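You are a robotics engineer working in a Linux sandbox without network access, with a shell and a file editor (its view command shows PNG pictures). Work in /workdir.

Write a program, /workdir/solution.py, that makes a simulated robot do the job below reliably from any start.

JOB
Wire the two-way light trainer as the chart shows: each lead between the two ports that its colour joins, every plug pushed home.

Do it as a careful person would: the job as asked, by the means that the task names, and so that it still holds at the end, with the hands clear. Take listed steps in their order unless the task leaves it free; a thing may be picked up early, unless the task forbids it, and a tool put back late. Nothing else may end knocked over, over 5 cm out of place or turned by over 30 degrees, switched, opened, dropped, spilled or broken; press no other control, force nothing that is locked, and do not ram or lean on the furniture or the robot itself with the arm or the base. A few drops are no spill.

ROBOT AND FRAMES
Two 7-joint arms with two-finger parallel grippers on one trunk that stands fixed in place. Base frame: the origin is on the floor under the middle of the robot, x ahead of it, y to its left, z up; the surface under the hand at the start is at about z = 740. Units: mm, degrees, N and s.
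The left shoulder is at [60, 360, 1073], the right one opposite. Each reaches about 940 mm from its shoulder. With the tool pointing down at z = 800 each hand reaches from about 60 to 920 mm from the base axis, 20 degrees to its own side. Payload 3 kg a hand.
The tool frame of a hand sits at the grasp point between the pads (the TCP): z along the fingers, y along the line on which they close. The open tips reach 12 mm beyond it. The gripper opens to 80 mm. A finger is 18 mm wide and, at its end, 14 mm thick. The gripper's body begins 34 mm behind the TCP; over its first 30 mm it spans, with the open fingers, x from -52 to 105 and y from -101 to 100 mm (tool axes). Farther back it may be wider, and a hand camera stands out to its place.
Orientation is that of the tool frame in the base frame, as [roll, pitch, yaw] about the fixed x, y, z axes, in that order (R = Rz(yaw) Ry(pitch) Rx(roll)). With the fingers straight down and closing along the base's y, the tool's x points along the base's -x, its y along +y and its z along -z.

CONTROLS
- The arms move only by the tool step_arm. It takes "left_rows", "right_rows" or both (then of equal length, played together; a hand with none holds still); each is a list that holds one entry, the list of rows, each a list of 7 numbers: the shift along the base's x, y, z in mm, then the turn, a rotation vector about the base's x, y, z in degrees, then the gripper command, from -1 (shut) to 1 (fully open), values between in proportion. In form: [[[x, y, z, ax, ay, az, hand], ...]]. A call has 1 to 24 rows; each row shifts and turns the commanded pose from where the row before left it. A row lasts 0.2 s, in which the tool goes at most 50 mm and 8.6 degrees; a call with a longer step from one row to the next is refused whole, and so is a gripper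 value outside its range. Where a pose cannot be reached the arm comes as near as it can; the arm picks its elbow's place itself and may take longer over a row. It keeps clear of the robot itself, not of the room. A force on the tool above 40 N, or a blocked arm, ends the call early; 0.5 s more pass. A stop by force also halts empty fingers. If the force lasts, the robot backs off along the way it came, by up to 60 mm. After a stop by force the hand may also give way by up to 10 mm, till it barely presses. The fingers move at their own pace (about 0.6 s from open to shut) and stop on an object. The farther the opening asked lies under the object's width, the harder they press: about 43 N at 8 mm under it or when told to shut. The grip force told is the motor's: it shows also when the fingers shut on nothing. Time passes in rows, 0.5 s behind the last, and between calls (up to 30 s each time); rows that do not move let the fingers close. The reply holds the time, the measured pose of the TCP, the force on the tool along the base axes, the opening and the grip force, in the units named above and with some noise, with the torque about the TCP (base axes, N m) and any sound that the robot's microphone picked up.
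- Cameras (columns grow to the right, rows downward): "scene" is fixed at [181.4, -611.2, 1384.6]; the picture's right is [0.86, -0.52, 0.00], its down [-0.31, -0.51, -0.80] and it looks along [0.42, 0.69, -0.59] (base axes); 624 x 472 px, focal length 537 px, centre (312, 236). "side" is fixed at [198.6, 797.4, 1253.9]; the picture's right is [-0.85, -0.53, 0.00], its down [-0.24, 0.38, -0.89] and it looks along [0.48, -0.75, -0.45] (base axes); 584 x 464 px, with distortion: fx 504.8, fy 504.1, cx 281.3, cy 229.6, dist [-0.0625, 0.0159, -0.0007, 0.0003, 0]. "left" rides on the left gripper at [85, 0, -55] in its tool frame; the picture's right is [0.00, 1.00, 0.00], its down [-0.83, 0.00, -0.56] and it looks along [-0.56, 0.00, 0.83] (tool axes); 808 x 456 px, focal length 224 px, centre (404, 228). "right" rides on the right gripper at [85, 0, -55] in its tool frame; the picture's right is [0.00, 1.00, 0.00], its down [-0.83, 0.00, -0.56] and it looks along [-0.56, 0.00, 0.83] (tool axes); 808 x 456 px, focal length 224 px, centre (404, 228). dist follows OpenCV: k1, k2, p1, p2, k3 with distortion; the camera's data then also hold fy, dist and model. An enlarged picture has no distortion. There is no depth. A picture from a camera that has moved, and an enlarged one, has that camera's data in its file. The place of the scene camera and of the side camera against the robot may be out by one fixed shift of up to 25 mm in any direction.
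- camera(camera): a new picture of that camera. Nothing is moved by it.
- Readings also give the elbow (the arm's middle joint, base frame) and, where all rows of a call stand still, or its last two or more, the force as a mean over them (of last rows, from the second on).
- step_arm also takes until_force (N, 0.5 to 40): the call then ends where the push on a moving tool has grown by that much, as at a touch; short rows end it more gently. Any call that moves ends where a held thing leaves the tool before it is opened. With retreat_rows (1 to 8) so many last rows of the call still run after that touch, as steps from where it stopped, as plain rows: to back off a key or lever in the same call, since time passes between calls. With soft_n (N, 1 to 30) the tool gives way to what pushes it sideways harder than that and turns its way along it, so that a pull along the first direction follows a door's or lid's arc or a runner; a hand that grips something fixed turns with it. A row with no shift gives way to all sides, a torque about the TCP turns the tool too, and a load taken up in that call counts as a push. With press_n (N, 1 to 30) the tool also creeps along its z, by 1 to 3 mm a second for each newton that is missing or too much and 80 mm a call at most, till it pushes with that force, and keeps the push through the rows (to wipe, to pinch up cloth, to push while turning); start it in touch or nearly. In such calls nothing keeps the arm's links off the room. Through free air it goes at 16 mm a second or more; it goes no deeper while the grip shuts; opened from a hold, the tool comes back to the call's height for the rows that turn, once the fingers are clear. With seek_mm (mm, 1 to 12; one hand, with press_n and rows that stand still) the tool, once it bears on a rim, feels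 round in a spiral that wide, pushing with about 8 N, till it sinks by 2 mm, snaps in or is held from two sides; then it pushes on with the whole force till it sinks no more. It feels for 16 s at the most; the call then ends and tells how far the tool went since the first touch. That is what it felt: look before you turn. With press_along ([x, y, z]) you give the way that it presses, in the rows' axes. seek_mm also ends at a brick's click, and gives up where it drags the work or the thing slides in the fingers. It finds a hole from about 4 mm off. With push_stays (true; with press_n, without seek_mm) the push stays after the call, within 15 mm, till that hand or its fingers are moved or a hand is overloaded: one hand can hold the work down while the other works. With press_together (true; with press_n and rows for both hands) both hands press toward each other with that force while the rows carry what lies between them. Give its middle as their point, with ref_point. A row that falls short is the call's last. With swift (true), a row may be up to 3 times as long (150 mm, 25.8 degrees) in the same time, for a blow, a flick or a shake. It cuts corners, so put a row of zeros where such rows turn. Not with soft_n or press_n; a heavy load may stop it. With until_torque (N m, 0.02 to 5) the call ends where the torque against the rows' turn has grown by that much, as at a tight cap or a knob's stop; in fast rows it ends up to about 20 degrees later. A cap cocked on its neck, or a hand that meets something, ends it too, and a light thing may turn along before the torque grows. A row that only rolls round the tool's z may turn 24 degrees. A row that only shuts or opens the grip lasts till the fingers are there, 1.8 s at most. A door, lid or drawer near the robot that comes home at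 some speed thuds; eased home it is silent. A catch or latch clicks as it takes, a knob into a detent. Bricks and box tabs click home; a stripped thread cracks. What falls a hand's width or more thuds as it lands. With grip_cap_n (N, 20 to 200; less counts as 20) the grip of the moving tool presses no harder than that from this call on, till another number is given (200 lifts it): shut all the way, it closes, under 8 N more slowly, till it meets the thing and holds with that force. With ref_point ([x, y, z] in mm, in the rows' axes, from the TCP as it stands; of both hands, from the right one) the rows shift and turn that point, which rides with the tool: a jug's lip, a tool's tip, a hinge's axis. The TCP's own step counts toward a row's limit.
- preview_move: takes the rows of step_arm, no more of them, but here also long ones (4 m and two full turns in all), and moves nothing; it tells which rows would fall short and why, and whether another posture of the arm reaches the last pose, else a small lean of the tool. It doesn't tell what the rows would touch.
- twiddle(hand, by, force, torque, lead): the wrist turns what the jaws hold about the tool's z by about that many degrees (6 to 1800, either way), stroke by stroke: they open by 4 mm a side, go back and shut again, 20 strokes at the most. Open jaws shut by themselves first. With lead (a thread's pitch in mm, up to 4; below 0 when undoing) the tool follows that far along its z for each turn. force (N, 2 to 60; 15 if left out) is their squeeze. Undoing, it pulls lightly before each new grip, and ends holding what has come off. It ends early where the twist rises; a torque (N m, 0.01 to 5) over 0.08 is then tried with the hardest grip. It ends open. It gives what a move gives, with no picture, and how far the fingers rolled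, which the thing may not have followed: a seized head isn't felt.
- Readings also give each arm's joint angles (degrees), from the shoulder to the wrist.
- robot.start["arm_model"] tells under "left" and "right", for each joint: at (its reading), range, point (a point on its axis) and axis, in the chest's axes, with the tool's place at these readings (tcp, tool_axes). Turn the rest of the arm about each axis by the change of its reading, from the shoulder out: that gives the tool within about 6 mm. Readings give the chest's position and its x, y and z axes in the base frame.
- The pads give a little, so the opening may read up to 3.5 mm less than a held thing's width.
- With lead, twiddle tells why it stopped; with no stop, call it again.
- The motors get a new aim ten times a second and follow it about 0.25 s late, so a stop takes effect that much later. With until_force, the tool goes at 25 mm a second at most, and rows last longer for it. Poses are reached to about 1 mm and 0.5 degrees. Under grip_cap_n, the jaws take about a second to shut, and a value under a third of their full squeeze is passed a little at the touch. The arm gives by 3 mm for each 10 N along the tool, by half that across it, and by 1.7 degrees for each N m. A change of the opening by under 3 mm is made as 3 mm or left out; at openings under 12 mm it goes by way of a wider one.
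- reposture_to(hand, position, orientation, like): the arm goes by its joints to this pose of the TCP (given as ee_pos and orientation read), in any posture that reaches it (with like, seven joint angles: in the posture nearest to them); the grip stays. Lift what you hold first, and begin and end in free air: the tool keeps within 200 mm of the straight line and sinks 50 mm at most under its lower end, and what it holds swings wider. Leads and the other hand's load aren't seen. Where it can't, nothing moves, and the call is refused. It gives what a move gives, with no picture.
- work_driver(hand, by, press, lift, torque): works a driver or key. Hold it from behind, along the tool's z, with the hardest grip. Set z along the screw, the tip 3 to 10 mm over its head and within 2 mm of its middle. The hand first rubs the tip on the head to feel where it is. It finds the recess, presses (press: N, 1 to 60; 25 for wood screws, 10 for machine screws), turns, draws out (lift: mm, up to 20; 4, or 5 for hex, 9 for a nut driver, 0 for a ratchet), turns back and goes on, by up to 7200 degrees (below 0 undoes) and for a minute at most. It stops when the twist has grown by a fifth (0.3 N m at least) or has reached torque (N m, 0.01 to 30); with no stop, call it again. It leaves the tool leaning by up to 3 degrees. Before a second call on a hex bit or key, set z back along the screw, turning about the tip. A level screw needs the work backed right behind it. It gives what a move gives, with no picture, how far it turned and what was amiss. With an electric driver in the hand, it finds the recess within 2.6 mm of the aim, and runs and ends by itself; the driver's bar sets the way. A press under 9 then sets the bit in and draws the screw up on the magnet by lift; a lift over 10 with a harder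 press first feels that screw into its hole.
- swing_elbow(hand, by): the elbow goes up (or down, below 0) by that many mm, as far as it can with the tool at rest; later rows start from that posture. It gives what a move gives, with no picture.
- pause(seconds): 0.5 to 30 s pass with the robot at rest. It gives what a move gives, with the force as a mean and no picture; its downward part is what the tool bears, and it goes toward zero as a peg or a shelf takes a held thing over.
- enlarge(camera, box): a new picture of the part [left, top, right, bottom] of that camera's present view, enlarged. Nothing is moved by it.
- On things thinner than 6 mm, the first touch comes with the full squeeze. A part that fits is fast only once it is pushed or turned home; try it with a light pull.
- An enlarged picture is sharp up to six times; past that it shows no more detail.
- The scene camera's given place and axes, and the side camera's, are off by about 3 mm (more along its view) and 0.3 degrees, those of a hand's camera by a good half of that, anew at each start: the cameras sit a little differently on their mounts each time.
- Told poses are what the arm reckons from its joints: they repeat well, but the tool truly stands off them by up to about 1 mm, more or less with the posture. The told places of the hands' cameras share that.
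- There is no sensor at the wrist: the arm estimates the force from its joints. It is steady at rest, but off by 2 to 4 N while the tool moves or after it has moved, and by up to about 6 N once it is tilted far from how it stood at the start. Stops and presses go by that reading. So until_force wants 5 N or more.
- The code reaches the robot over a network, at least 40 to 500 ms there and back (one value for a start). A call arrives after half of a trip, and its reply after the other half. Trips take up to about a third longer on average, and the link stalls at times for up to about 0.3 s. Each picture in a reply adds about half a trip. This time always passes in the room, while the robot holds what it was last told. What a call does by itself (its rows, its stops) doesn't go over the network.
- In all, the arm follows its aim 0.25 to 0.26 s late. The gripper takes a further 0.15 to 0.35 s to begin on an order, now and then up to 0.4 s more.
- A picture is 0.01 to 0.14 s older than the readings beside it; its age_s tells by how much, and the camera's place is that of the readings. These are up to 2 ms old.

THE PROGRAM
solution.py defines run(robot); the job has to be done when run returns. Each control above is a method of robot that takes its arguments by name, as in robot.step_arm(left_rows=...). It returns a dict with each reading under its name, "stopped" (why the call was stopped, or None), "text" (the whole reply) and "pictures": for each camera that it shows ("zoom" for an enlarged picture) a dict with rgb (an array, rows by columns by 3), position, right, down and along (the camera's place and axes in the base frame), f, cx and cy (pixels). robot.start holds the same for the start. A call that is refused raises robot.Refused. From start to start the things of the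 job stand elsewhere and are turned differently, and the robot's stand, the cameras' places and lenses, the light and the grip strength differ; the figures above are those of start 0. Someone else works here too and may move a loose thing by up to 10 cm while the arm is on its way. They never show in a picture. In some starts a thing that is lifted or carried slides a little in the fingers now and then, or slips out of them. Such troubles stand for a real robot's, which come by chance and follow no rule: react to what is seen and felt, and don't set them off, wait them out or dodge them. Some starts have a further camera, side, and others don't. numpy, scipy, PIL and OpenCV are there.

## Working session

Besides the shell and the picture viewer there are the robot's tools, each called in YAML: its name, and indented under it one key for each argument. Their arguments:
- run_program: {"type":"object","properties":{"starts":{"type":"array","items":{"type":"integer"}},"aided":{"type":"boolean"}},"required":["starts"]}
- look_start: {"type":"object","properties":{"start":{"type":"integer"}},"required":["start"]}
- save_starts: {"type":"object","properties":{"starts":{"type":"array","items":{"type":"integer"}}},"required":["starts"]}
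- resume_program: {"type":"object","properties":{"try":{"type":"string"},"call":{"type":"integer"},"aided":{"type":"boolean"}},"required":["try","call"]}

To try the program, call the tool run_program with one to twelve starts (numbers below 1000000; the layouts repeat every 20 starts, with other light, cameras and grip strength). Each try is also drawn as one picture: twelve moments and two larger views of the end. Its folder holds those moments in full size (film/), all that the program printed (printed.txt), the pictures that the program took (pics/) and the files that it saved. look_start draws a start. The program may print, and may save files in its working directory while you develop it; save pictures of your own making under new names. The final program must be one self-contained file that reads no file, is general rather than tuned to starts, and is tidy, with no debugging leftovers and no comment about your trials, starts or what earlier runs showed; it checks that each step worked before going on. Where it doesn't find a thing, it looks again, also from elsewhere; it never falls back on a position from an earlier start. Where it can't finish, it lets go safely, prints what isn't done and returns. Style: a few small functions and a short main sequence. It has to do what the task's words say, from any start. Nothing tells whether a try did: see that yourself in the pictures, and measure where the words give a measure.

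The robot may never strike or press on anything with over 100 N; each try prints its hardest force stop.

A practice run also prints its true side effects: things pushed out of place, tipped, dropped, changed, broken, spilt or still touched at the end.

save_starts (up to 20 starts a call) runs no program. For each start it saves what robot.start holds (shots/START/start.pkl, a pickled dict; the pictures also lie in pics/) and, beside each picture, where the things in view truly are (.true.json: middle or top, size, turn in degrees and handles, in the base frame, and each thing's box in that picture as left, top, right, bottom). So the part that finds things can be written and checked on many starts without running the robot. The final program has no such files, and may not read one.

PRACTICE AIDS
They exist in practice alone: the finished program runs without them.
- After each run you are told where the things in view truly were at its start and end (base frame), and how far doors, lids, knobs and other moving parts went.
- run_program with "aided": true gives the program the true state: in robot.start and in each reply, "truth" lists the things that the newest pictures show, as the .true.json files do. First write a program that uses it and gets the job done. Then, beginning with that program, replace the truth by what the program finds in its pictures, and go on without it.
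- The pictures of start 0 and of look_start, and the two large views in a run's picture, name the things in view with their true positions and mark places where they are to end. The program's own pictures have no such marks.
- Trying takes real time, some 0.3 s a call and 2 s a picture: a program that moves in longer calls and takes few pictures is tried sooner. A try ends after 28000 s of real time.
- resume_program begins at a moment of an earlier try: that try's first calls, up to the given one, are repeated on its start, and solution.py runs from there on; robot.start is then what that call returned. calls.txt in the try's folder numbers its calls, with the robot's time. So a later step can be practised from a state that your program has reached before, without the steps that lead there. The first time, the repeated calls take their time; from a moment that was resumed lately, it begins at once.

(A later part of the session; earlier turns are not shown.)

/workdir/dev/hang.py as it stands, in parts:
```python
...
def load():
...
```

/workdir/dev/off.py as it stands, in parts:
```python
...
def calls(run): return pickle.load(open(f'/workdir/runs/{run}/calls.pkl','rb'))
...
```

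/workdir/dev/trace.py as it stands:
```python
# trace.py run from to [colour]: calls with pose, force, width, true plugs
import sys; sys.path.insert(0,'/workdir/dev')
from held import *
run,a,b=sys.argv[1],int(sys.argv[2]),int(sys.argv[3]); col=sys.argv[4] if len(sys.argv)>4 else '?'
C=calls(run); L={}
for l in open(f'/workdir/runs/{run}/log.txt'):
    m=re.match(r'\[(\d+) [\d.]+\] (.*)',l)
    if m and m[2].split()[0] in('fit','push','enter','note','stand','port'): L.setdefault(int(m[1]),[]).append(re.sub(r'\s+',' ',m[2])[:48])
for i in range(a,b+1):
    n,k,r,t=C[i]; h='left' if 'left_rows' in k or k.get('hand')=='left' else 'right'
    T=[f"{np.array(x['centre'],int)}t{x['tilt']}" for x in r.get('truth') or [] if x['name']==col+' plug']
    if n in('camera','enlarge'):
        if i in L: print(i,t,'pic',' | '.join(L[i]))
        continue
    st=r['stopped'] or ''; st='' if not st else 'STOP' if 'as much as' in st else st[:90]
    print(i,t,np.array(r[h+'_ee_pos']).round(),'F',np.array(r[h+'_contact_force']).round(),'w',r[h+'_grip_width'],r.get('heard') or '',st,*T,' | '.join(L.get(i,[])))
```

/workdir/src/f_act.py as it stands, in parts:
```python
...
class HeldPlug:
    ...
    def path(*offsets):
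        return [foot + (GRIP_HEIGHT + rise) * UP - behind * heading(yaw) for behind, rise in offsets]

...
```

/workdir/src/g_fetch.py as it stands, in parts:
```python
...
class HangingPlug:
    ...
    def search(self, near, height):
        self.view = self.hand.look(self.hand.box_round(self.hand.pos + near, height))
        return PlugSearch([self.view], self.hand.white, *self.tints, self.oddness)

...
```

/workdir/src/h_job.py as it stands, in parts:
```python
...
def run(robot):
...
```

```bash
cd /workdir && grep -c "caught" runs/050_start*/log.txt | tr '\n' ' '; for s in 64 67 69; do echo == $s; grep "note\|MOVE\|!!\|audit" runs/050_start$s/log.txt | cut -c1-130; done
```

```text
runs/050_start60/log.txt:0 runs/050_start61/log.txt:0 runs/050_start62/log.txt:0 runs/050_start63/log.txt:1 runs/050_start64/log.txt:3 runs/050_start65/log.txt:2 runs/050_start66/log.txt:1 runs/050_start67/log.txt:11 runs/050_start68/log.txt:1 runs/050_start69/log.txt:5 runs/050_start70/log.txt:2 runs/050_start71/log.txt:1 == 64
[25 51.2] MOVE SUPPLY N - LAMP N right [24 13 25] [ 103.  -76.    4. -204.   -0.   40.]
[53 148.4] MOVE SUPPLY N - LAMP N right [25  3 13] [ 39. 217.   4. 163. 148.  60.]
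[82 214.9] MOVE SUPPLY E - LAMP E left [19  2 18] [ -92. -213.    4. -148.   -0.   40.]
[110 285.0] MOVE SUPPLY E - LAMP E left [18  4  2] [-84.  69.   4. 152. 151.  80.]
[138 348.5] MOVE SUPPLY N - LAMP N right [13  1  3] [  56.  -53.    4. -136.  -13.   80.]
[164 401.5] note caught [ 0.09 -1.3  22.1 ] [-1.7 -2.3 -4.8]
[172 425.6] MOVE UPSTAIRS L2 - DOWNSTAIRS L2 right [30  7 31] [  82.  -47.    4. -153.   -0.   40.]
[198 489.4] MOVE UPSTAIRS L2 - DOWNSTAIRS L2 right [31 14  7] [ 130.  -20.    4. -113.  -76.   80.]
[226 552.9] MOVE UPSTAIRS L1 - DOWNSTAIRS L1 left [21 10 20] [-91.  45.   4. 142.   0.  40.]
[255 621.2] MOVE UPSTAIRS L1 - DOWNSTAIRS L1 left [20 13 10] [ -93. -242.    4. -138. -126.   80.]
[281 687.9] MOVE UPSTAIRS L1 - DOWNSTAIRS L1 left [10  6 13] [ -63. -224.    4.  -90. -145.   80.]
[307 748.0] MOVE METER OUT - DOWNSTAIRS COM right [26 15 27] [  92.  -48.    4. -176.   -0.   40.]
[336 812.7] note caught [33.45 -0.46 35.8 ] [ 3.1 -4.4 -4.2]
[344 834.0] MOVE METER OUT - DOWNSTAIRS COM right [27 12 15] [  97.  -70.    4. -180. -193.   80.]
[370 898.2] MOVE LAMP L - UPSTAIRS COM right [28  8 29] [ 93. 213.   4. 170.   0.  40.]
[397 960.3] MOVE LAMP L - UPSTAIRS COM right [29  5  8] [ 47. 223.   4. 194. 212.  80.]
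[425 1026.5] MOVE FUSE OUT - METER IN left [17 10 16] [-93.  57.   4. 205.   0.  40.]
[454 1083.7] note regrip 7.65 6.90
[466 1108.9] MOVE FUSE OUT - METER IN left [16 11 10] [-100.   52.    4.  159.  165.   80.]
[493 1172.2] MOVE SUPPLY L - FUSE IN left [23  0 22] [-91.  -4.   4. 130.   0.  40.]
[520 1233.0] MOVE SUPPLY L - FUSE IN left [22  9  0] [-163.   49.    4.  152.   93.   80.]
[544 1288.4] note caught [36.57 -0.95 46.8 ] [ 6.6  0.9 -8.4]
[561 1327.9] audit [] []
== 67
[25 48.2] MOVE SUPPLY N - LAMP N right [24 13 25] [  97.  -67.    4. -188.   -0.   40.]
[51 140.1] MOVE SUPPLY N - LAMP N right [25  3 13] [ 55. 198.   4. 131. 118.  40.]
[77 200.3] MOVE SUPPLY E - LAMP E left [19  2 18] [ -97. -228.    4. -152.   -0.   40.]
[106 268.7] MOVE SUPPLY E - LAMP E left [18  4  2] [-87.  54.   4. 140. 138.  40.]
[131 327.3] MOVE SUPPLY N - LAMP N left [13  1  3] [  -4. -118.    4. -136.  -39.   80.]
[156 377.4] note caught [40.31 -0.04 38.7 ] [ 0.6 -4.5 -4.3]
[162 394.4] note caught [ 30.67 -44.75   8.8 ] [ 3.5 -3.5 -1.9]
[168 407.7] note caught [-0.21  0.68 38.  ] [ 3.2 -2.2 -5.5]
[173 421.8] note caught [32.55 44.98 19.  ] [-3.7 -4.3 -2.2]
[179 434.6] note caught [ 6.28  0.74 22.  ] [ 0.7 -3.3 -1.8]
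[184 440.4] note caught [ 1.42 -0.53 26.1 ] [ 0.3 -2.3 -3.7]
[189 448.4] note caught [-0.81 15.72 34.6 ] [-1.  -1.1 -3.1]
[194 456.0] note caught [ -0.42 -20.17  34.7 ] [ 1.8 -5.5 -4. ]
[199 464.9] note caught [23.43 -2.16 31.1 ] [-0.9 -4.2 -4.1]
[206 482.0] note caught [ 38.47 -44.15  17.8 ] [ 3.7 -4.9 -3.8]
[214 504.1] MOVE UPSTAIRS L2 - DOWNSTAIRS L2 right [30  7 31] [  90.  -41.    4. -133.   -0.   40.]
[242 569.5] MOVE UPSTAIRS L2 - DOWNSTAIRS L2 right [31 14  7] [ 149.  -35.    4. -150. -116.   40.]
[268 629.0] MOVE UPSTAIRS L1 - DOWNSTAIRS L1 left [21 10 20] [-96.  45.   4. 141.   0.  40.]
[295 691.2] MOVE UPSTAIRS L1 - DOWNSTAIRS L1 left [20 13 10] [-204.   32.    4.  207.  177.   80.]
[334 771.8] MOVE UPSTAIRS L1 - DOWNSTAIRS L1 left [10  6 13] [-111. -143.    4.  -90.   30.   80.]
[361 830.1] MOVE LAMP L - UPSTAIRS COM right [28  8 29] [ 101.   28.    4. -149.   -0.   40.]
[389 894.3] MOVE LAMP L - UPSTAIRS COM right [29  5  8] [ 90. 217.   4. 136. 145.  80.]
[417 952.8] MOVE SUPPLY L - FUSE IN left [23  0 22] [-83.  29.   4. 143.   0.  40.]
[445 1016.9] MOVE SUPPLY L - FUSE IN left [22  9  0] [-141.   13.    4.  123.   91.   80.]
[472 1076.9] MOVE METER OUT - DOWNSTAIRS COM right [26 15 27] [  76.  -62.    4. -146.   -0.   40.]
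[500 1136.8] MOVE METER OUT - DOWNSTAIRS COM right [27 12 15] [ 174.  -74.    4. -227. -205.   80.]
[530 1206.4] MOVE FUSE OUT - METER IN left [17 10 16] [-87.  45.   4. 208.   0.  40.]
[560 1275.0] MOVE FUSE OUT - METER IN left [16 11 10] [-91.  39.   4. 139. 149.  80.]
[584 1326.4] note caught [31.18 -1.   42.  ] [ 2.2 -1.2  0.7]
[599 1359.4] audit [] []
== 69
[25 46.7] MOVE UPSTAIRS L1 - DOWNSTAIRS L1 left [21  2 20] [-81.  59.   4. 163.   0.  40.]
[52 134.3] MOVE UPSTAIRS L1 - DOWNSTAIRS L1 left [20  6  2] [ -82. -229.    4. -154. -162.   80.]
[80 196.6] MOVE UPSTAIRS L1 - DOWNSTAIRS L1 left [ 2 13  6] [-73.   4.   4.  90. -60.  80.]
[108 253.1] MOVE SUPPLY N - LAMP N right [24 15 25] [ 94. 189.   4. 151.   0.  40.]
[136 309.8] MOVE SUPPLY N - LAMP N right [25 11 15] [  86.  -60.    4. -143. -140.   80.]
[165 371.8] MOVE SUPPLY N - LAMP N right [15  3 11] [ 69. 187.   4.  98. -62.  80.]
[191 429.8] MOVE SUPPLY E - LAMP E left [19  2 18] [-104. -217.    4. -165.   -0.   40.]
[220 495.6] MOVE SUPPLY E - LAMP E left [18  4  2] [ -83. -223.    4. -186. -233.   80.]
[246 554.8] MOVE SUPPLY N - LAMP N left [11  1  3] [  35. -106.    4.  -98. -117.   80.]
[320 659.5] MOVE UPSTAIRS L2 - DOWNSTAIRS L2 right [30  7 31] [ 103.  -52.   -4. -142.   -0.   40.]
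[347 719.4] note caught [ 31.85   0.66 100.  ] [-0.5 -0.2 -3.6]
[353 734.6] note caught [ 17.8  -25.05  14.8 ] [ 4.1  5.1 -1.7]
[358 740.7] note caught [ 14.83 -20.27  21.2 ] [ 2.4  4.8 -3.8]
[362 745.5] note caught [ 14.73 -12.35  22.7 ] [ 0.5  0.2 -0.5]
[371 774.0] MOVE UPSTAIRS L2 - DOWNSTAIRS L2 right [31 14  7] [ 138.  -36.    4. -120.  -67.   80.]
[398 832.8] MOVE LAMP L - UPSTAIRS COM right [28  8 29] [104. 221.   4. 189.   0.  40.]
[432 897.0] MOVE LAMP L - UPSTAIRS COM right [29  5  8] [ 80. 230.   4. 179. 208.  80.]
[458 955.6] MOVE METER OUT - DOWNSTAIRS COM right [26 15 27] [  93.  -39.    4. -155.   -0.   40.]
[484 1011.0] MOVE METER OUT - DOWNSTAIRS COM right [27 12 15] [ 155.  -64.    4. -197. -176.   80.]
[511 1066.5] note caught [25.2  -2.98 36.4 ] [ 2.3 -6.9 -3.4]
[520 1092.5] MOVE FUSE OUT - METER IN left [17 10 16] [-91.  66.   4. 185.   0.  40.]
[546 1152.7] MOVE FUSE OUT - METER IN left [16 11 10] [-121.   59.    4.  183.  186.   80.]
[573 1213.8] MOVE SUPPLY L - FUSE IN left [23  0 22] [-94.   5.   4. 119.   0.  40.]
[600 1271.9] MOVE SUPPLY L - FUSE IN left [22  9  0] [-141.   46.    4.  168.  149.   60.]
[639 1351.6] audit [] []
```

```bash
cd /workdir && cat dev/show.py | head -30; python3 dev/trace.py 050_start68 150 206 | cut -c1-160; python3 dev/show.py 3 600 050_start68:164 050_start68:189 050_start68:197 050_start68:199 050_start68:205 050_start68:612
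```

```text
# show.py cols width run:tag@index|index ...  (nearest picture to that call)
import sys; sys.path.insert(0,'/workdir/dev')
from off import *; from mont import mont
if os.path.exists('/workdir/tmp/a.jpg'): os.remove('/workdir/tmp/a.jpg')
ims=[]; cache={}
for a in sys.argv[3:]:
    if ':' in a: run,a=a.split(':')
    P=cache.setdefault(run,None) or pics(run); cache[run]=P
    t,i=a.split('@') if '@' in a else (None,a)
    p=min([p for p in P if t in(None,p[2])] or P,key=lambda p:abs(p[0]-int(i)))
    im=p[3]['rgb'][:,:,::-1].copy(); cv2.putText(im,f'{run[4:]} {p[0]} {p[2]}',(4,22),0,.8,(0,255,255),2); ims.append(im)
mont(ims,int(sys.argv[1]),int(sys.argv[2]),out='/workdir/tmp/a.jpg',gamma=.7)
150 grasp [634. -51. 809.] F [-1. -1.  1.] w 24.2   
152 open [634. -51. 809.] F [-0. -2.  1.] w 11.2   
153 pull [634. -51. 841.] F [-0. -1.  0.] w 11.2 pop  
154 carry [702.  68. 904.] F [ 0. -1. -1.] w 11.2   
155 carry [771. 117. 904.] F [-2. -1.  0.] w 11.0   
156 first [769. 111. 861.] F [ 0. -1.  0.] w 11.0   
158 first [771. 118. 847.] F [-1.  1.  1.] w 11.0   
159 first pic fit True -0.71 [0.94 0.12 0.18] 0.67 -0.33 [-1.9 | port True [ 0. -0.9 0. ]
160 higher [769. 116. 836.] F [ 1. -1.  1.] w 11.0   
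161 enter [770. 116. 830.] F [-1. -1.  1.] w 11.0   
162 enter [770. 115. 823.] F [-4.  1.  6.] w 11.0   enter 4.50 [ 0.13 -0.7 ] [-3.7 0.7 5.5]
163 push [770. 115. 809.] F [-5.  1. 23.] w 11.4   
164 seat pic push 17.98 3.00 False [-4.8 1.2 23. ] False
165 wiggle [770. 115. 809.] F [-2.  2. 21.] w 11.2   
166 seat pic push 18.07 2.80 False [-2.3 1.9 20.6] False
167 wiggle [770. 115. 809.] F [-5. -2. 22.] w 11.2   
168 seat pic push 18.09 3.00 False [-4.8 -2. 22. ] False
169 wiggle [769. 115. 809.] F [ 0.  4. 21.] w 11.2   
170 seat pic push 18.47 3.20 False [ 0.5 3.5 21.4] False
171 wiggle [770. 116. 808.] F [-10.  -2.  26.] w 11.4   
172 seat pic push 19.09 2.60 False [-9.7 -2.4 25.9] False
173 wiggle [769. 115. 808.] F [ 1.  7. 24.] w 11.4   
174 seat pic push 19.06 3.40 False [ 1.2 6.6 23.8] False
175 wiggle [770. 115. 808.] F [-11.  -1.  26.] w 11.4   
176 seat pic push 19.19 2.80 False [-10.8 -1. 25.8] False
178 miss [771. 120. 827.] F [ 0. -1. -1.] w 11.7   
179 first [768. 110. 861.] F [-1. -0. -2.] w 11.4   
181 first [769. 117. 847.] F [-0. -1. -1.] w 11.4   
182 first pic fit True -6.33 [-6.13 0.79 -1.43] 0.64 -0.23 [-8 | port True [-0.2 -0.96 0. ]
183 higher [770. 118. 835.] F [-0. -1.  0.] w 11.4   
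184 enter [770. 116. 829.] F [-1. -1. -1.] w 11.4   
185 enter [769. 118. 829.] F [2. 0. 1.] w 11.4   
186 enter [770. 117. 830.] F [ 1. -1.  0.] w 11.4   
187 enter [770. 116. 823.] F [-3. -1.  7.] w 11.4   enter 3.68 [-0.21 -1.17] [-3.2 -0.6 6.7]
188 push [770. 116. 808.] F [-5. -0. 22.] w 11.4   
189 seat pic push 17.97 1.80 False [-5.4 -0.1 22.5] False
190 wiggle [769. 116. 808.] F [-2.  1. 18.] w 11.4   
191 seat pic push 18.07 2.00 False [-1.5 1.3 18.3] False
192 wiggle [770. 116. 808.] F [-8. -1. 22.] w 11.4   
193 seat pic push 18.17 2.00 False [-7.8 -1.4 21.9] False
194 wiggle [769. 116. 808.] F [ 0.  3. 23.] w 11.7   
195 seat pic push 18.37 2.20 False [ 0.4 2.8 22.6] False
196 wiggle [770. 116. 808.] F [-4.  1.  4.] w 11.7 snap stopped in row 11 (left hand): the force on the tool passed its limit at 40 N (the reading 
197 seat pic push 18.37 3.60 True [-3.9 1.1 3.9] True
198 wiggle [769. 114. 802.] F [-3. 11. 23.] w 11.9   
199 seat pic push 24.47 none False [-3.2 10.7 23.4] True
200 seat [769. 115. 802.] F [-1. -0.  3.] w 23.8   
201 release [767. 111. 797.] F [-4.  5. 13.] w 23.1   
202 release [778. 126. 831.] F [-0. -2.  0.] w 23.8   
203 release [793. 144. 837.] F [ 1. -1.  0.] w 23.8   
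204 release [793. 143. 894.] F [-0. -0. -1.] w 23.8   
205 release [793. 144. 940.] F [ 0. -0. -1.] w 23.8   
```

View /workdir/tmp/a.jpg

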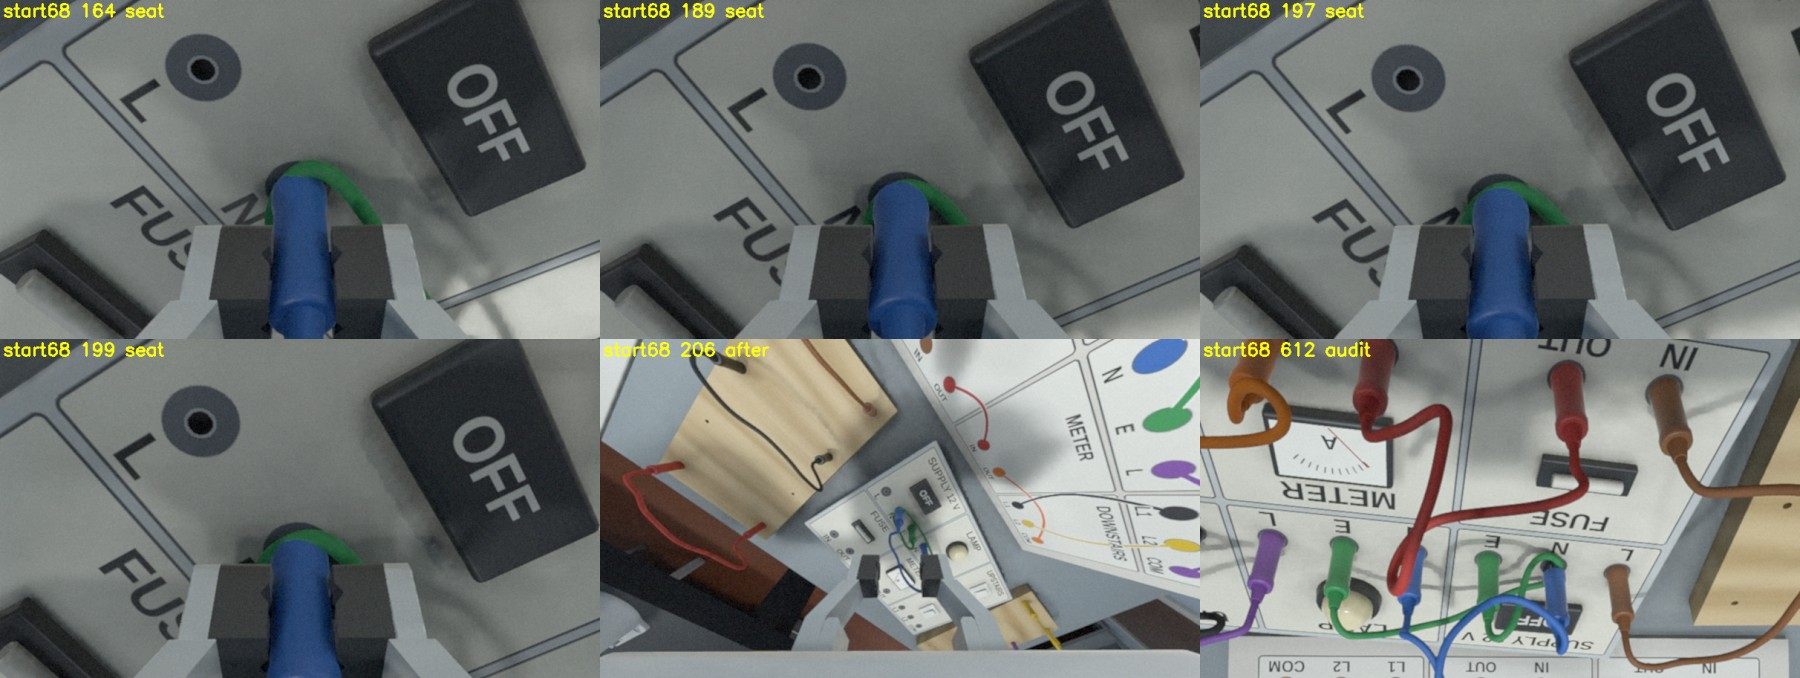

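```bash
cd /workdir && python3 dev/show.py 3 600 050_start68:after@145 050_start68:open@151 050_start68:157 050_start68:159 050_start68:178 050_start68:182; python3 dev/trace.py 050_start68 128 150 | cut -c1-120 | grep -v pic; ls runs/050_start68 runs/050_start68/film
```

```text
128 carry [754.   7. 905.] F [-0. -2.  2.] w 11.2   
129 first [754.  12. 862.] F [-1. -1. -1.] w 11.2   
131 first [754.   6. 848.] F [ 0. -1.  1.] w 11.2   
133 higher [752.   5. 836.] F [-0.  0.  1.] w 11.2   
134 enter [752.   4. 830.] F [-0. -0.  2.] w 11.2   
135 enter [752.   5. 831.] F [-0. -1. -0.] w 11.2   
136 enter [752.   5. 822.] F [-2. -1.  5.] w 11.2   enter 5.38 [-0.21 -0.08] [-1.8 -1.1 5.1]
137 push [752.   4. 809.] F [-2.  2. 20.] w 11.2 snap  
139 seat [752.   4. 810.] F [0. 0. 2.] w 24.2   
140 release [751.   6. 803.] F [0. 0. 3.] w 24.2   
141 release [746. -11. 840.] F [-0. -1. -1.] w 24.2   
142 release [735. -32. 846.] F [-1. -0.  0.] w 24.2   
143 release [735. -32. 904.] F [-0. -0. -0.] w 24.2   
144 release [735. -32. 940.] F [-0. -1.  0.] w 24.2   
146 pre [566. -96. 985.] F [-0.  0.  2.] w 24.2   
147 pre [567. -96. 842.] F [-0. -1.  1.] w 24.2   
148 pre [600. -75. 841.] F [-1. -2.  0.] w 24.2   
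150 grasp [634. -51. 809.] F [-1. -1.  1.] w 24.2   
runs/050_start68:
calls.pkl
calls.txt
film
film.png
log.txt
pics
printed.txt
solution.py

runs/050_start68/film:
00_0s.png
01_44s.png
02_134s.png
03_194s.png
04_281s.png
05_390s.png
06_605s.png
07_851s.png
08_1060s.png
09_1245s.png
10_1536s.png
11_1732s.png
```

View /workdir/tmp/a.jpg

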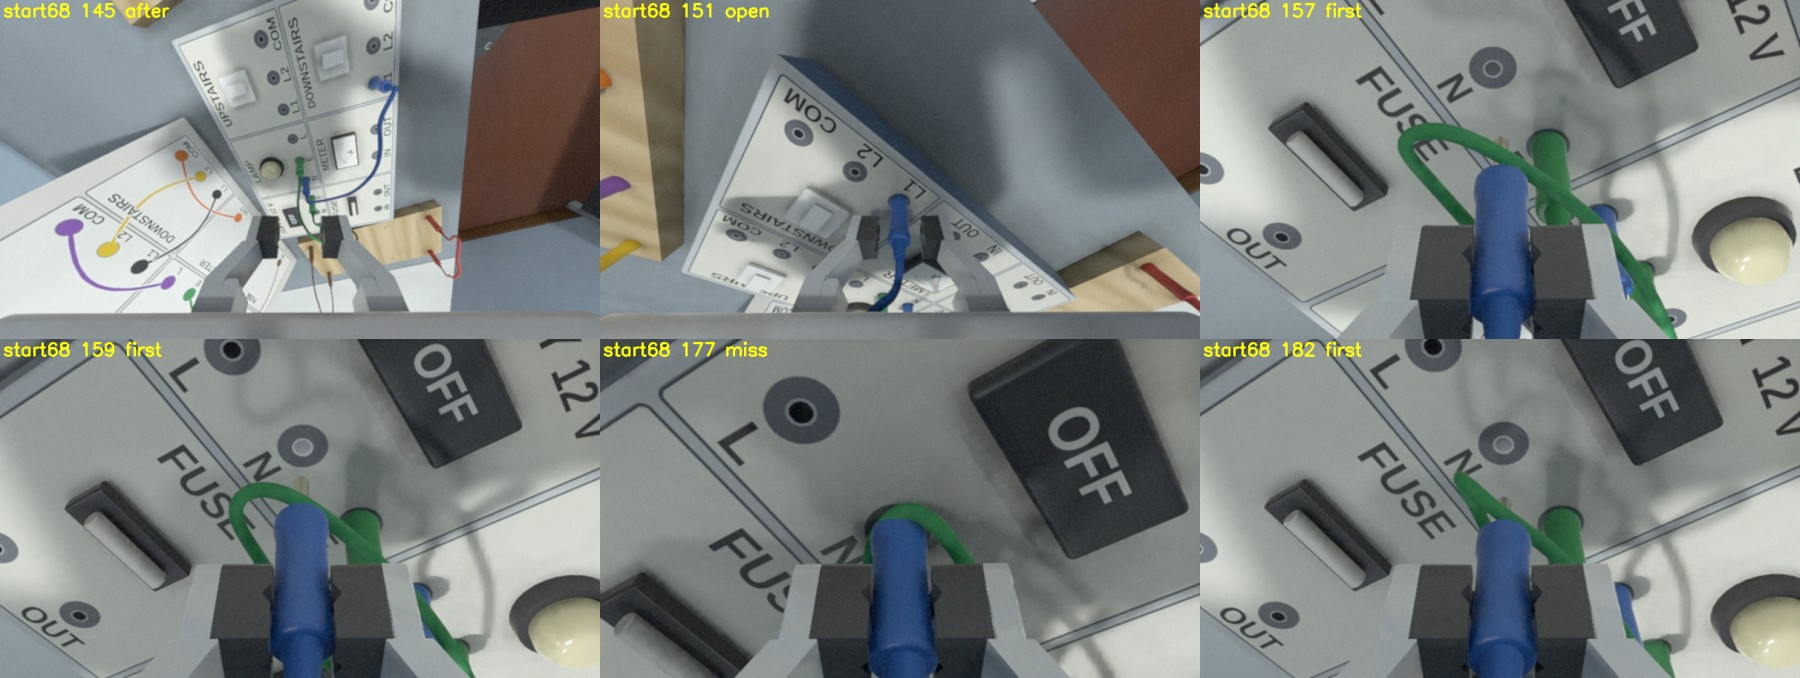

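```bash
cd /workdir && cat > dev/sn.py <<'E'
# pictures at the last move of the blue lead
import sys,re,glob,os,subprocess
tag=sys.argv[2]; args=[]
for d in sorted(glob.glob(f'/workdir/runs/{sys.argv[1]}_start*')):
    L=[l for l in open(d+'/log.txt') if 'MOVE' in l]
    k=[i for i,l in enumerate(L) if 'SUPPLY N' in l or 'SUPPLY E' in l]
    k=[i for i in k if len(set(re.search(r'\[([ \d]+)\] \[',L[i][8:])[1].split()))==3]
    i=int(L[k[-1]][1:].split()[0]); run=os.path.basename(d)
    print(run,L[k[-2]].split('] ',1)[1].strip()[5:],'|',L[k[-1]].split('] ',1)[1].strip()[5:],i)
    args.append(f'{run}:{tag}@{i+int(sys.argv[3])}')
subprocess.run(['python3','/workdir/dev/show.py','4','480']+args)
E
python3 dev/sn.py 050 first 12
```

```text
050_start60 SUPPLY E - LAMP E left [18  4  2] [-94.  65.   4. 148. 136.  80.] | SUPPLY N - LAMP N left [13  1  3] [  31. -117.    4. -136.  -16.   80.] 133
050_start61 SUPPLY E - LAMP E right [18  4  2] [-48. 125.   4. 163. 152.  80.] | SUPPLY N - LAMP N right [7 1 3] [  65.  -58.    4. -180.  -24.   80.] 289
050_start62 SUPPLY E - LAMP E left [18  4  2] [-94.  64.   4. 162. 166.  80.] | SUPPLY N - LAMP N left [13  1  3] [  29.  -82.    4. -136.  -47.   80.] 131
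050_start63 SUPPLY E - LAMP E left [18  4  2] [-91.  73.   4. 154. 145.  80.] | SUPPLY N - LAMP N left [13  1  3] [  27.  -76.    4. -136.  -36.   80.] 133
050_start64 SUPPLY E - LAMP E left [18  4  2] [-84.  69.   4. 152. 151.  80.] | SUPPLY N - LAMP N right [13  1  3] [  56.  -53.    4. -136.  -13.   80.] 138
050_start65 SUPPLY E - LAMP E left [18  4  2] [-95.  69.  11. 159. 154.  80.] | SUPPLY N - LAMP N right [13  1  3] [  47.  -63.    4. -136.  -32.   80.] 144
050_start66 SUPPLY E - LAMP E left [18  4  2] [-94.  66.   4. 169. 179.  80.] | SUPPLY N - LAMP N left [13  1  3] [  31.  -81.    4. -136.  -41.   80.] 135
050_start67 SUPPLY E - LAMP E left [18  4  2] [-87.  54.   4. 140. 138.  40.] | SUPPLY N - LAMP N left [13  1  3] [  -4. -118.    4. -136.  -39.   80.] 131
050_start68 SUPPLY E - LAMP E left [18  4  2] [-86.  66.   4. 138. 123.  40.] | SUPPLY N - LAMP N left [13  1  3] [  33. -130.    4. -136.   10.   80.] 145
050_start69 SUPPLY E - LAMP E left [18  4  2] [ -83. -223.    4. -186. -233.   80.] | SUPPLY N - LAMP N left [11  1  3] [  35. -106.    4.  -98. -117.   80.] 246
050_start70 SUPPLY E - LAMP E left [18  4  2] [-86.  66.   4. 144. 136.  80.] | SUPPLY N - LAMP N left [13  1  3] [  33.  -58.    4. -136.  -53.   80.] 140
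050_start71 SUPPLY E - LAMP E left [18  4  2] [-94.  70.   4. 155. 147.  80.] | SUPPLY N - LAMP N left [13  1  3] [  35.  -65.    4. -136.  -49.   80.] 135
```

View /workdir/tmp/a.jpg

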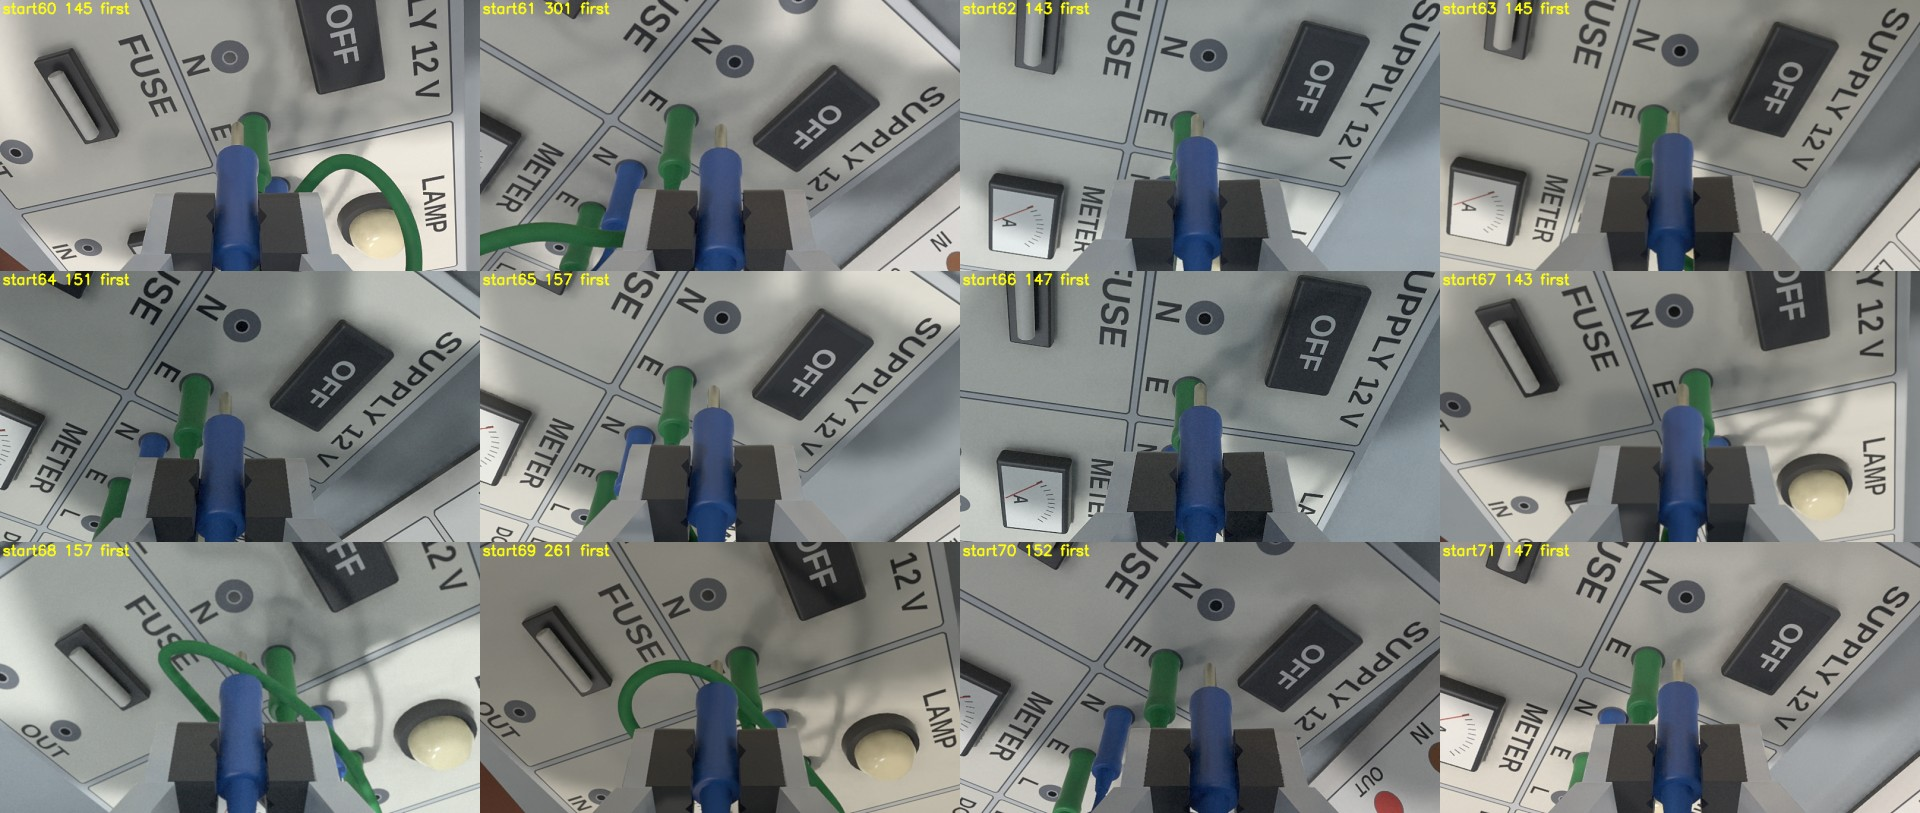

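```bash
cd /workdir && python3 - <<'E'
import pickle,glob,collections
for d in sorted(glob.glob('runs/050_start*'))+['runs/041_start58']:
    C=pickle.load(open(d+'/calls.pkl','rb'))
    ev=[(i,c[3],c[2]['heard'][:60]) for i,c in enumerate(C) if c[2].get('heard')]
    print(d[5:],[(i,t,h) for i,t,h in ev if not (t=='push' and 'snap' in h and 'pop' not in h) and not (t=='pull' and 'pop' in h)])
print(collections.Counter((t,h) for i,t,h in ev))
E
python3 dev/trace.py 050_start69 258 320 | cut -c1-150; cat dev/off.py; cat dev/plan_test.py
```

```text
050_start60 []
050_start61 []
050_start62 []
050_start63 []
050_start64 []
050_start65 []
050_start66 []
050_start67 []
050_start68 [(196, 'wiggle', 'snap')]
050_start69 []
050_start70 []
050_start71 []
041_start58 []
Counter({('push', 'snap'): 18, ('pull', 'pop'): 2})
258 carry [576. 164. 904.] F [-1. -2. -1.] w 10.8   
259 carry [591. 175. 904.] F [ 0. -3. -1.] w 10.8   
260 first [592. 167. 862.] F [ 0. -1.  0.] w 10.8   
262 first [592. 176. 846.] F [-0. -2.  1.] w 10.8   
263 first pic fit True -0.80 [-0.29 0.18 -0.11] 0.71 0.11 [-2. | port True [-0.32 1.19 0. ]
264 higher [591. 174. 835.] F [ 1. -2. -0.] w 10.8   
265 enter [591. 175. 830.] F [ 0. -2.  0.] w 10.8   
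266 enter [590. 175. 829.] F [-0. -2.  0.] w 10.8   
267 enter [591. 174. 822.] F [-4. -2.  5.] w 10.8   enter 4.89 [-0. -0.54] [-3.9 -1.7 5.1]
268 push [591. 174. 810.] F [-6.  1. 27.] w 10.8   
269 seat pic push 16.68 2.40 False [-5.8 0.6 26.8] False
270 wiggle [591. 174. 810.] F [-4. -3. 20.] w 11.2   
271 seat pic push 17.09 2.20 False [-3.6 -3. 20.4] False
272 wiggle [591. 174. 810.] F [-1.  3. 21.] w 11.2   
273 seat pic push 17.18 2.40 False [-1. 2.9 20.6] False
274 wiggle [592. 175. 810.] F [-6. -5. 24.] w 11.2   
275 seat pic push 17.29 1.60 False [-5.7 -4.8 23.9] False
276 wiggle [591. 174. 809.] F [-4.  5. 23.] w 11.2   
277 seat pic push 17.98 2.20 False [-3.6 4.8 23.3] False
278 wiggle [592. 176. 809.] F [-7. -6. 24.] w 11.2   
279 seat pic push 18.19 1.60 False [-6.9 -6.5 24.1] False
280 wiggle [591. 174. 808.] F [-3.  9. 25.] w 11.2   
281 seat pic push 19.08 2.40 False [-3.2 8.9 25.4] False
283 miss [588. 171. 829.] F [ 0. -1. -2.] w 11.2   
284 first [592. 167. 861.] F [-0. -2. -2.] w 11.2   
286 first [592. 174. 846.] F [ 1. -2. -1.] w 11.2   
287 first pic fit True 3.53 [ 2.12 0.57 -1.37] 0.69 0.01 [-0.8 | port True [-0.52 0.97 0. ]
288 higher [591. 177. 834.] F [ 0. -1. -1.] w 11.2   
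289 enter [590. 175. 829.] F [ 0. -1.  0.] w 11.2   
290 enter [591. 176. 828.] F [ 0. -2.  0.] w 11.2   
291 enter [591. 176. 823.] F [-1. -3.  8.] w 11.2   enter 2.55 [ 0.79 -0.75] [-0.6 -2.6 7.9]
293 miss [591. 177. 835.] F [ 1. -1. -1.] w 11.2   
294 first [593. 168. 859.] F [ 0. -2. -1.] w 11.2   
296 first [591. 175. 845.] F [ 1. -2. -0.] w 11.2   
297 first pic fit True 4.53 [ 0.61 -0.18 -0.31] 0.67 -1.43 [-0 | port True [-0.65 0.82 0. ]
298 higher [592. 176. 834.] F [-1. -1. -0.] w 11.2   
299 enter [591. 178. 828.] F [-0. -1. -1.] w 11.2   
300 enter [592. 177. 829.] F [ 0. -1. -1.] w 11.2   
301 enter [592. 179. 828.] F [ 1. -2. -0.] w 11.2   
302 enter [592. 177. 823.] F [ 1. -3. -1.] w 11.2  STOP enter 2.02 [-0. -0.76] [ 0.9 -2.9 -0.6]
304 miss [592. 177. 839.] F [ 1. -2. -2.] w 11.2   
305 first [593. 169. 860.] F [ 0. -1. -0.] w 11.2   
307 first [592. 176. 844.] F [-0. -2.  2.] w 11.2   
308 first pic fit True 2.53 [-0.73 -0.19 -0.32] 0.69 -1.75 [-0 | port True [-0.46 0.82 0. ]
309 higher [590. 175. 833.] F [ 1. -2.  0.] w 11.2   
310 enter [591. 174. 828.] F [ 2. -2.  0.] w 11.2   
311 enter [591. 174. 819.] F [-0. -2.  2.] w 11.2   enter 5.88 [0.07 0.36] [-0.5 -1.6 2. ]
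312 push [591. 174. 806.] F [-1.  2. 20.] w 11.2 snap  
313 seat pic push 18.93 0.20 False [-1.4 1.7 19.8] True
314 seat [591. 174. 806.] F [ 1. -2. -1.] w 24.1   
315 release [589. 174. 801.] F [ 1. -2.  2.] w 24.1   
316 release [595. 193. 838.] F [-0. -3. -0.] w 24.1   
317 release [601. 214. 844.] F [ 1. -0. -1.] w 24.1   
318 release [600. 213. 901.] F [ 0. -1. -1.] w 24.1   
319 release [600. 213. 940.] F [ 1. -1.  0.] w 24.1   
import pickle,glob,cv2,numpy as np,sys,os
np.set_printoptions(precision=2,suppress=True,linewidth=200)
def src(*names):
    g={'dlog':print,'dtag':lambda t:None}
    for n in names or sorted(glob.glob('/workdir/src/*.py')): exec(compile(open(n).read(),n,'exec'),g)
    return g
def calls(run): return pickle.load(open(f'/workdir/runs/{run}/calls.pkl','rb'))
def pics(run,tag=None):
    """(index, hand, tag, picture, reply, last move reply)"""
    out=[]; last=None
    files=sorted((f for f in glob.glob(f'/workdir/runs/{run}/pics/*.png') if not os.path.basename(f).startswith('000_')),key=lambda f:int(os.path.basename(f).split('_')[0]))
    C=calls(run); idx=[i for i,c in enumerate(C) if c[0] in('camera','enlarge')]; files=dict(zip(idx[::-1],files[::-1]))
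    for i,(name,k,r,t) in enumerate(C):
        if 'left_ee_pos' in r and name not in('camera','enlarge'): last=r
        if name in('camera','enlarge') and (tag is None or t.startswith(tag)):
            c,p=next(iter(r['pictures'].items())); p=dict(p)
            f=files[i]; assert f.endswith(c+'.png')
            if not os.path.exists(f): continue
            p['rgb']=cv2.imread(f)[:,:,::-1].copy()
            out.append((i,k['camera'],t,p,r,last))
    return out
import sys,time,json; sys.path.insert(0,'dev')
from off import *
g=src(); globals().update(g); costs=[]; g['dlog']=lambda *a:costs.append(np.round(a[1:],1))
L=pickle.load(open('dev/layouts.pkl','rb'))
class R: start=pickle.load(open('shots/0/start.pkl','rb'))
hands=[Hand(R,n) for n in('left','right')]
W=dict(red=(10,11),green=(2,4),black=(6,13),brown=(0,9),blue=(1,3),orange=(12,15),purple=(5,8),yellow=(7,14))
SH='SL SN SE LN LE LL U1 U2 UC FI FO MI MO D1 D2 DC'.split()+['r']*16
def bench(s):
    l=L[s]; leads=[Lead(p,(16+2*i,17+2*i),n) for i,(n,p) in enumerate(W.items())]
    return Bench(hands,l['trainer'],None,[np.array([l['x0']+127.5,l['yc']+k*300,762,0]) for k in(1,-1)],np.r_[l['chart'][:3],np.degrees(l['chart'][3]),30,0],leads)
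def hook(P,m):
    out=[]
    for hole,yaw in((m.source,m.pick_yaw),(m.target,m.place_yaw)):
        pts=P.holes[hole]+GRIP_HEIGHT*UP+np.array([0,.5,1])[:,None]*40*(0.75*UP-heading(yaw))
        gap,above=P.gaps_to_arches(pts+NOSE@tool_axes(yaw,m.lean)); out.append((ramp(gap,65,25)*ramp(above,-10,20)).max())
    return max(out)
if __name__=='__main__':
  for s in map(int,sys.argv[2:]):
    b=bench(s); t0=time.time(); out=[]; n=0; H=0
    O=best_order(b); tot=costs[-1]
    for lead,goal in O:
        P=Planner(b,lead)
        c,M=P.walk(lead.holes,goal,lead.twist); costs.append(c); lead.twist=M[-1].twist if M else 0
        n+=len(M); lead.holes=goal; H+=sum(hook(P,m) for m in M)
        ask=lambda m,h,y:wrap(bearing(P.holes[m.anchor]-P.holes[h])-y)
        if sys.argv[1]=='v': out.append(f'\n  {lead.colour} {costs[-1]-4*len(M):.1f}: '+' | '.join(f'{m.hand.name[0]} {SH[m.source]}>{SH[m.target]} y{m.pick_yaw:.0f}>{m.place_yaw:.0f} a{ask(m,m.source,m.pick_yaw):.0f}>{ask(m,m.target,m.place_yaw):.0f} l{m.lean:.0f} s{m.swing:.0f} t{m.twist:.0f} R{m.run_up:.0f}/{np.linalg.norm((P.holes[m.anchor]-P.holes[m.source])[:2]):.0f} h{hook(P,m):.1f}' for m in M))
        else: out.append(f'{lead.colour[:3]}{len(M)}:{costs[-1]-4*len(M):.1f}')
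    print(s,n,tot,f'{time.time()-t0:.0f}s hook {H:.1f}',*out,flush=True)
```

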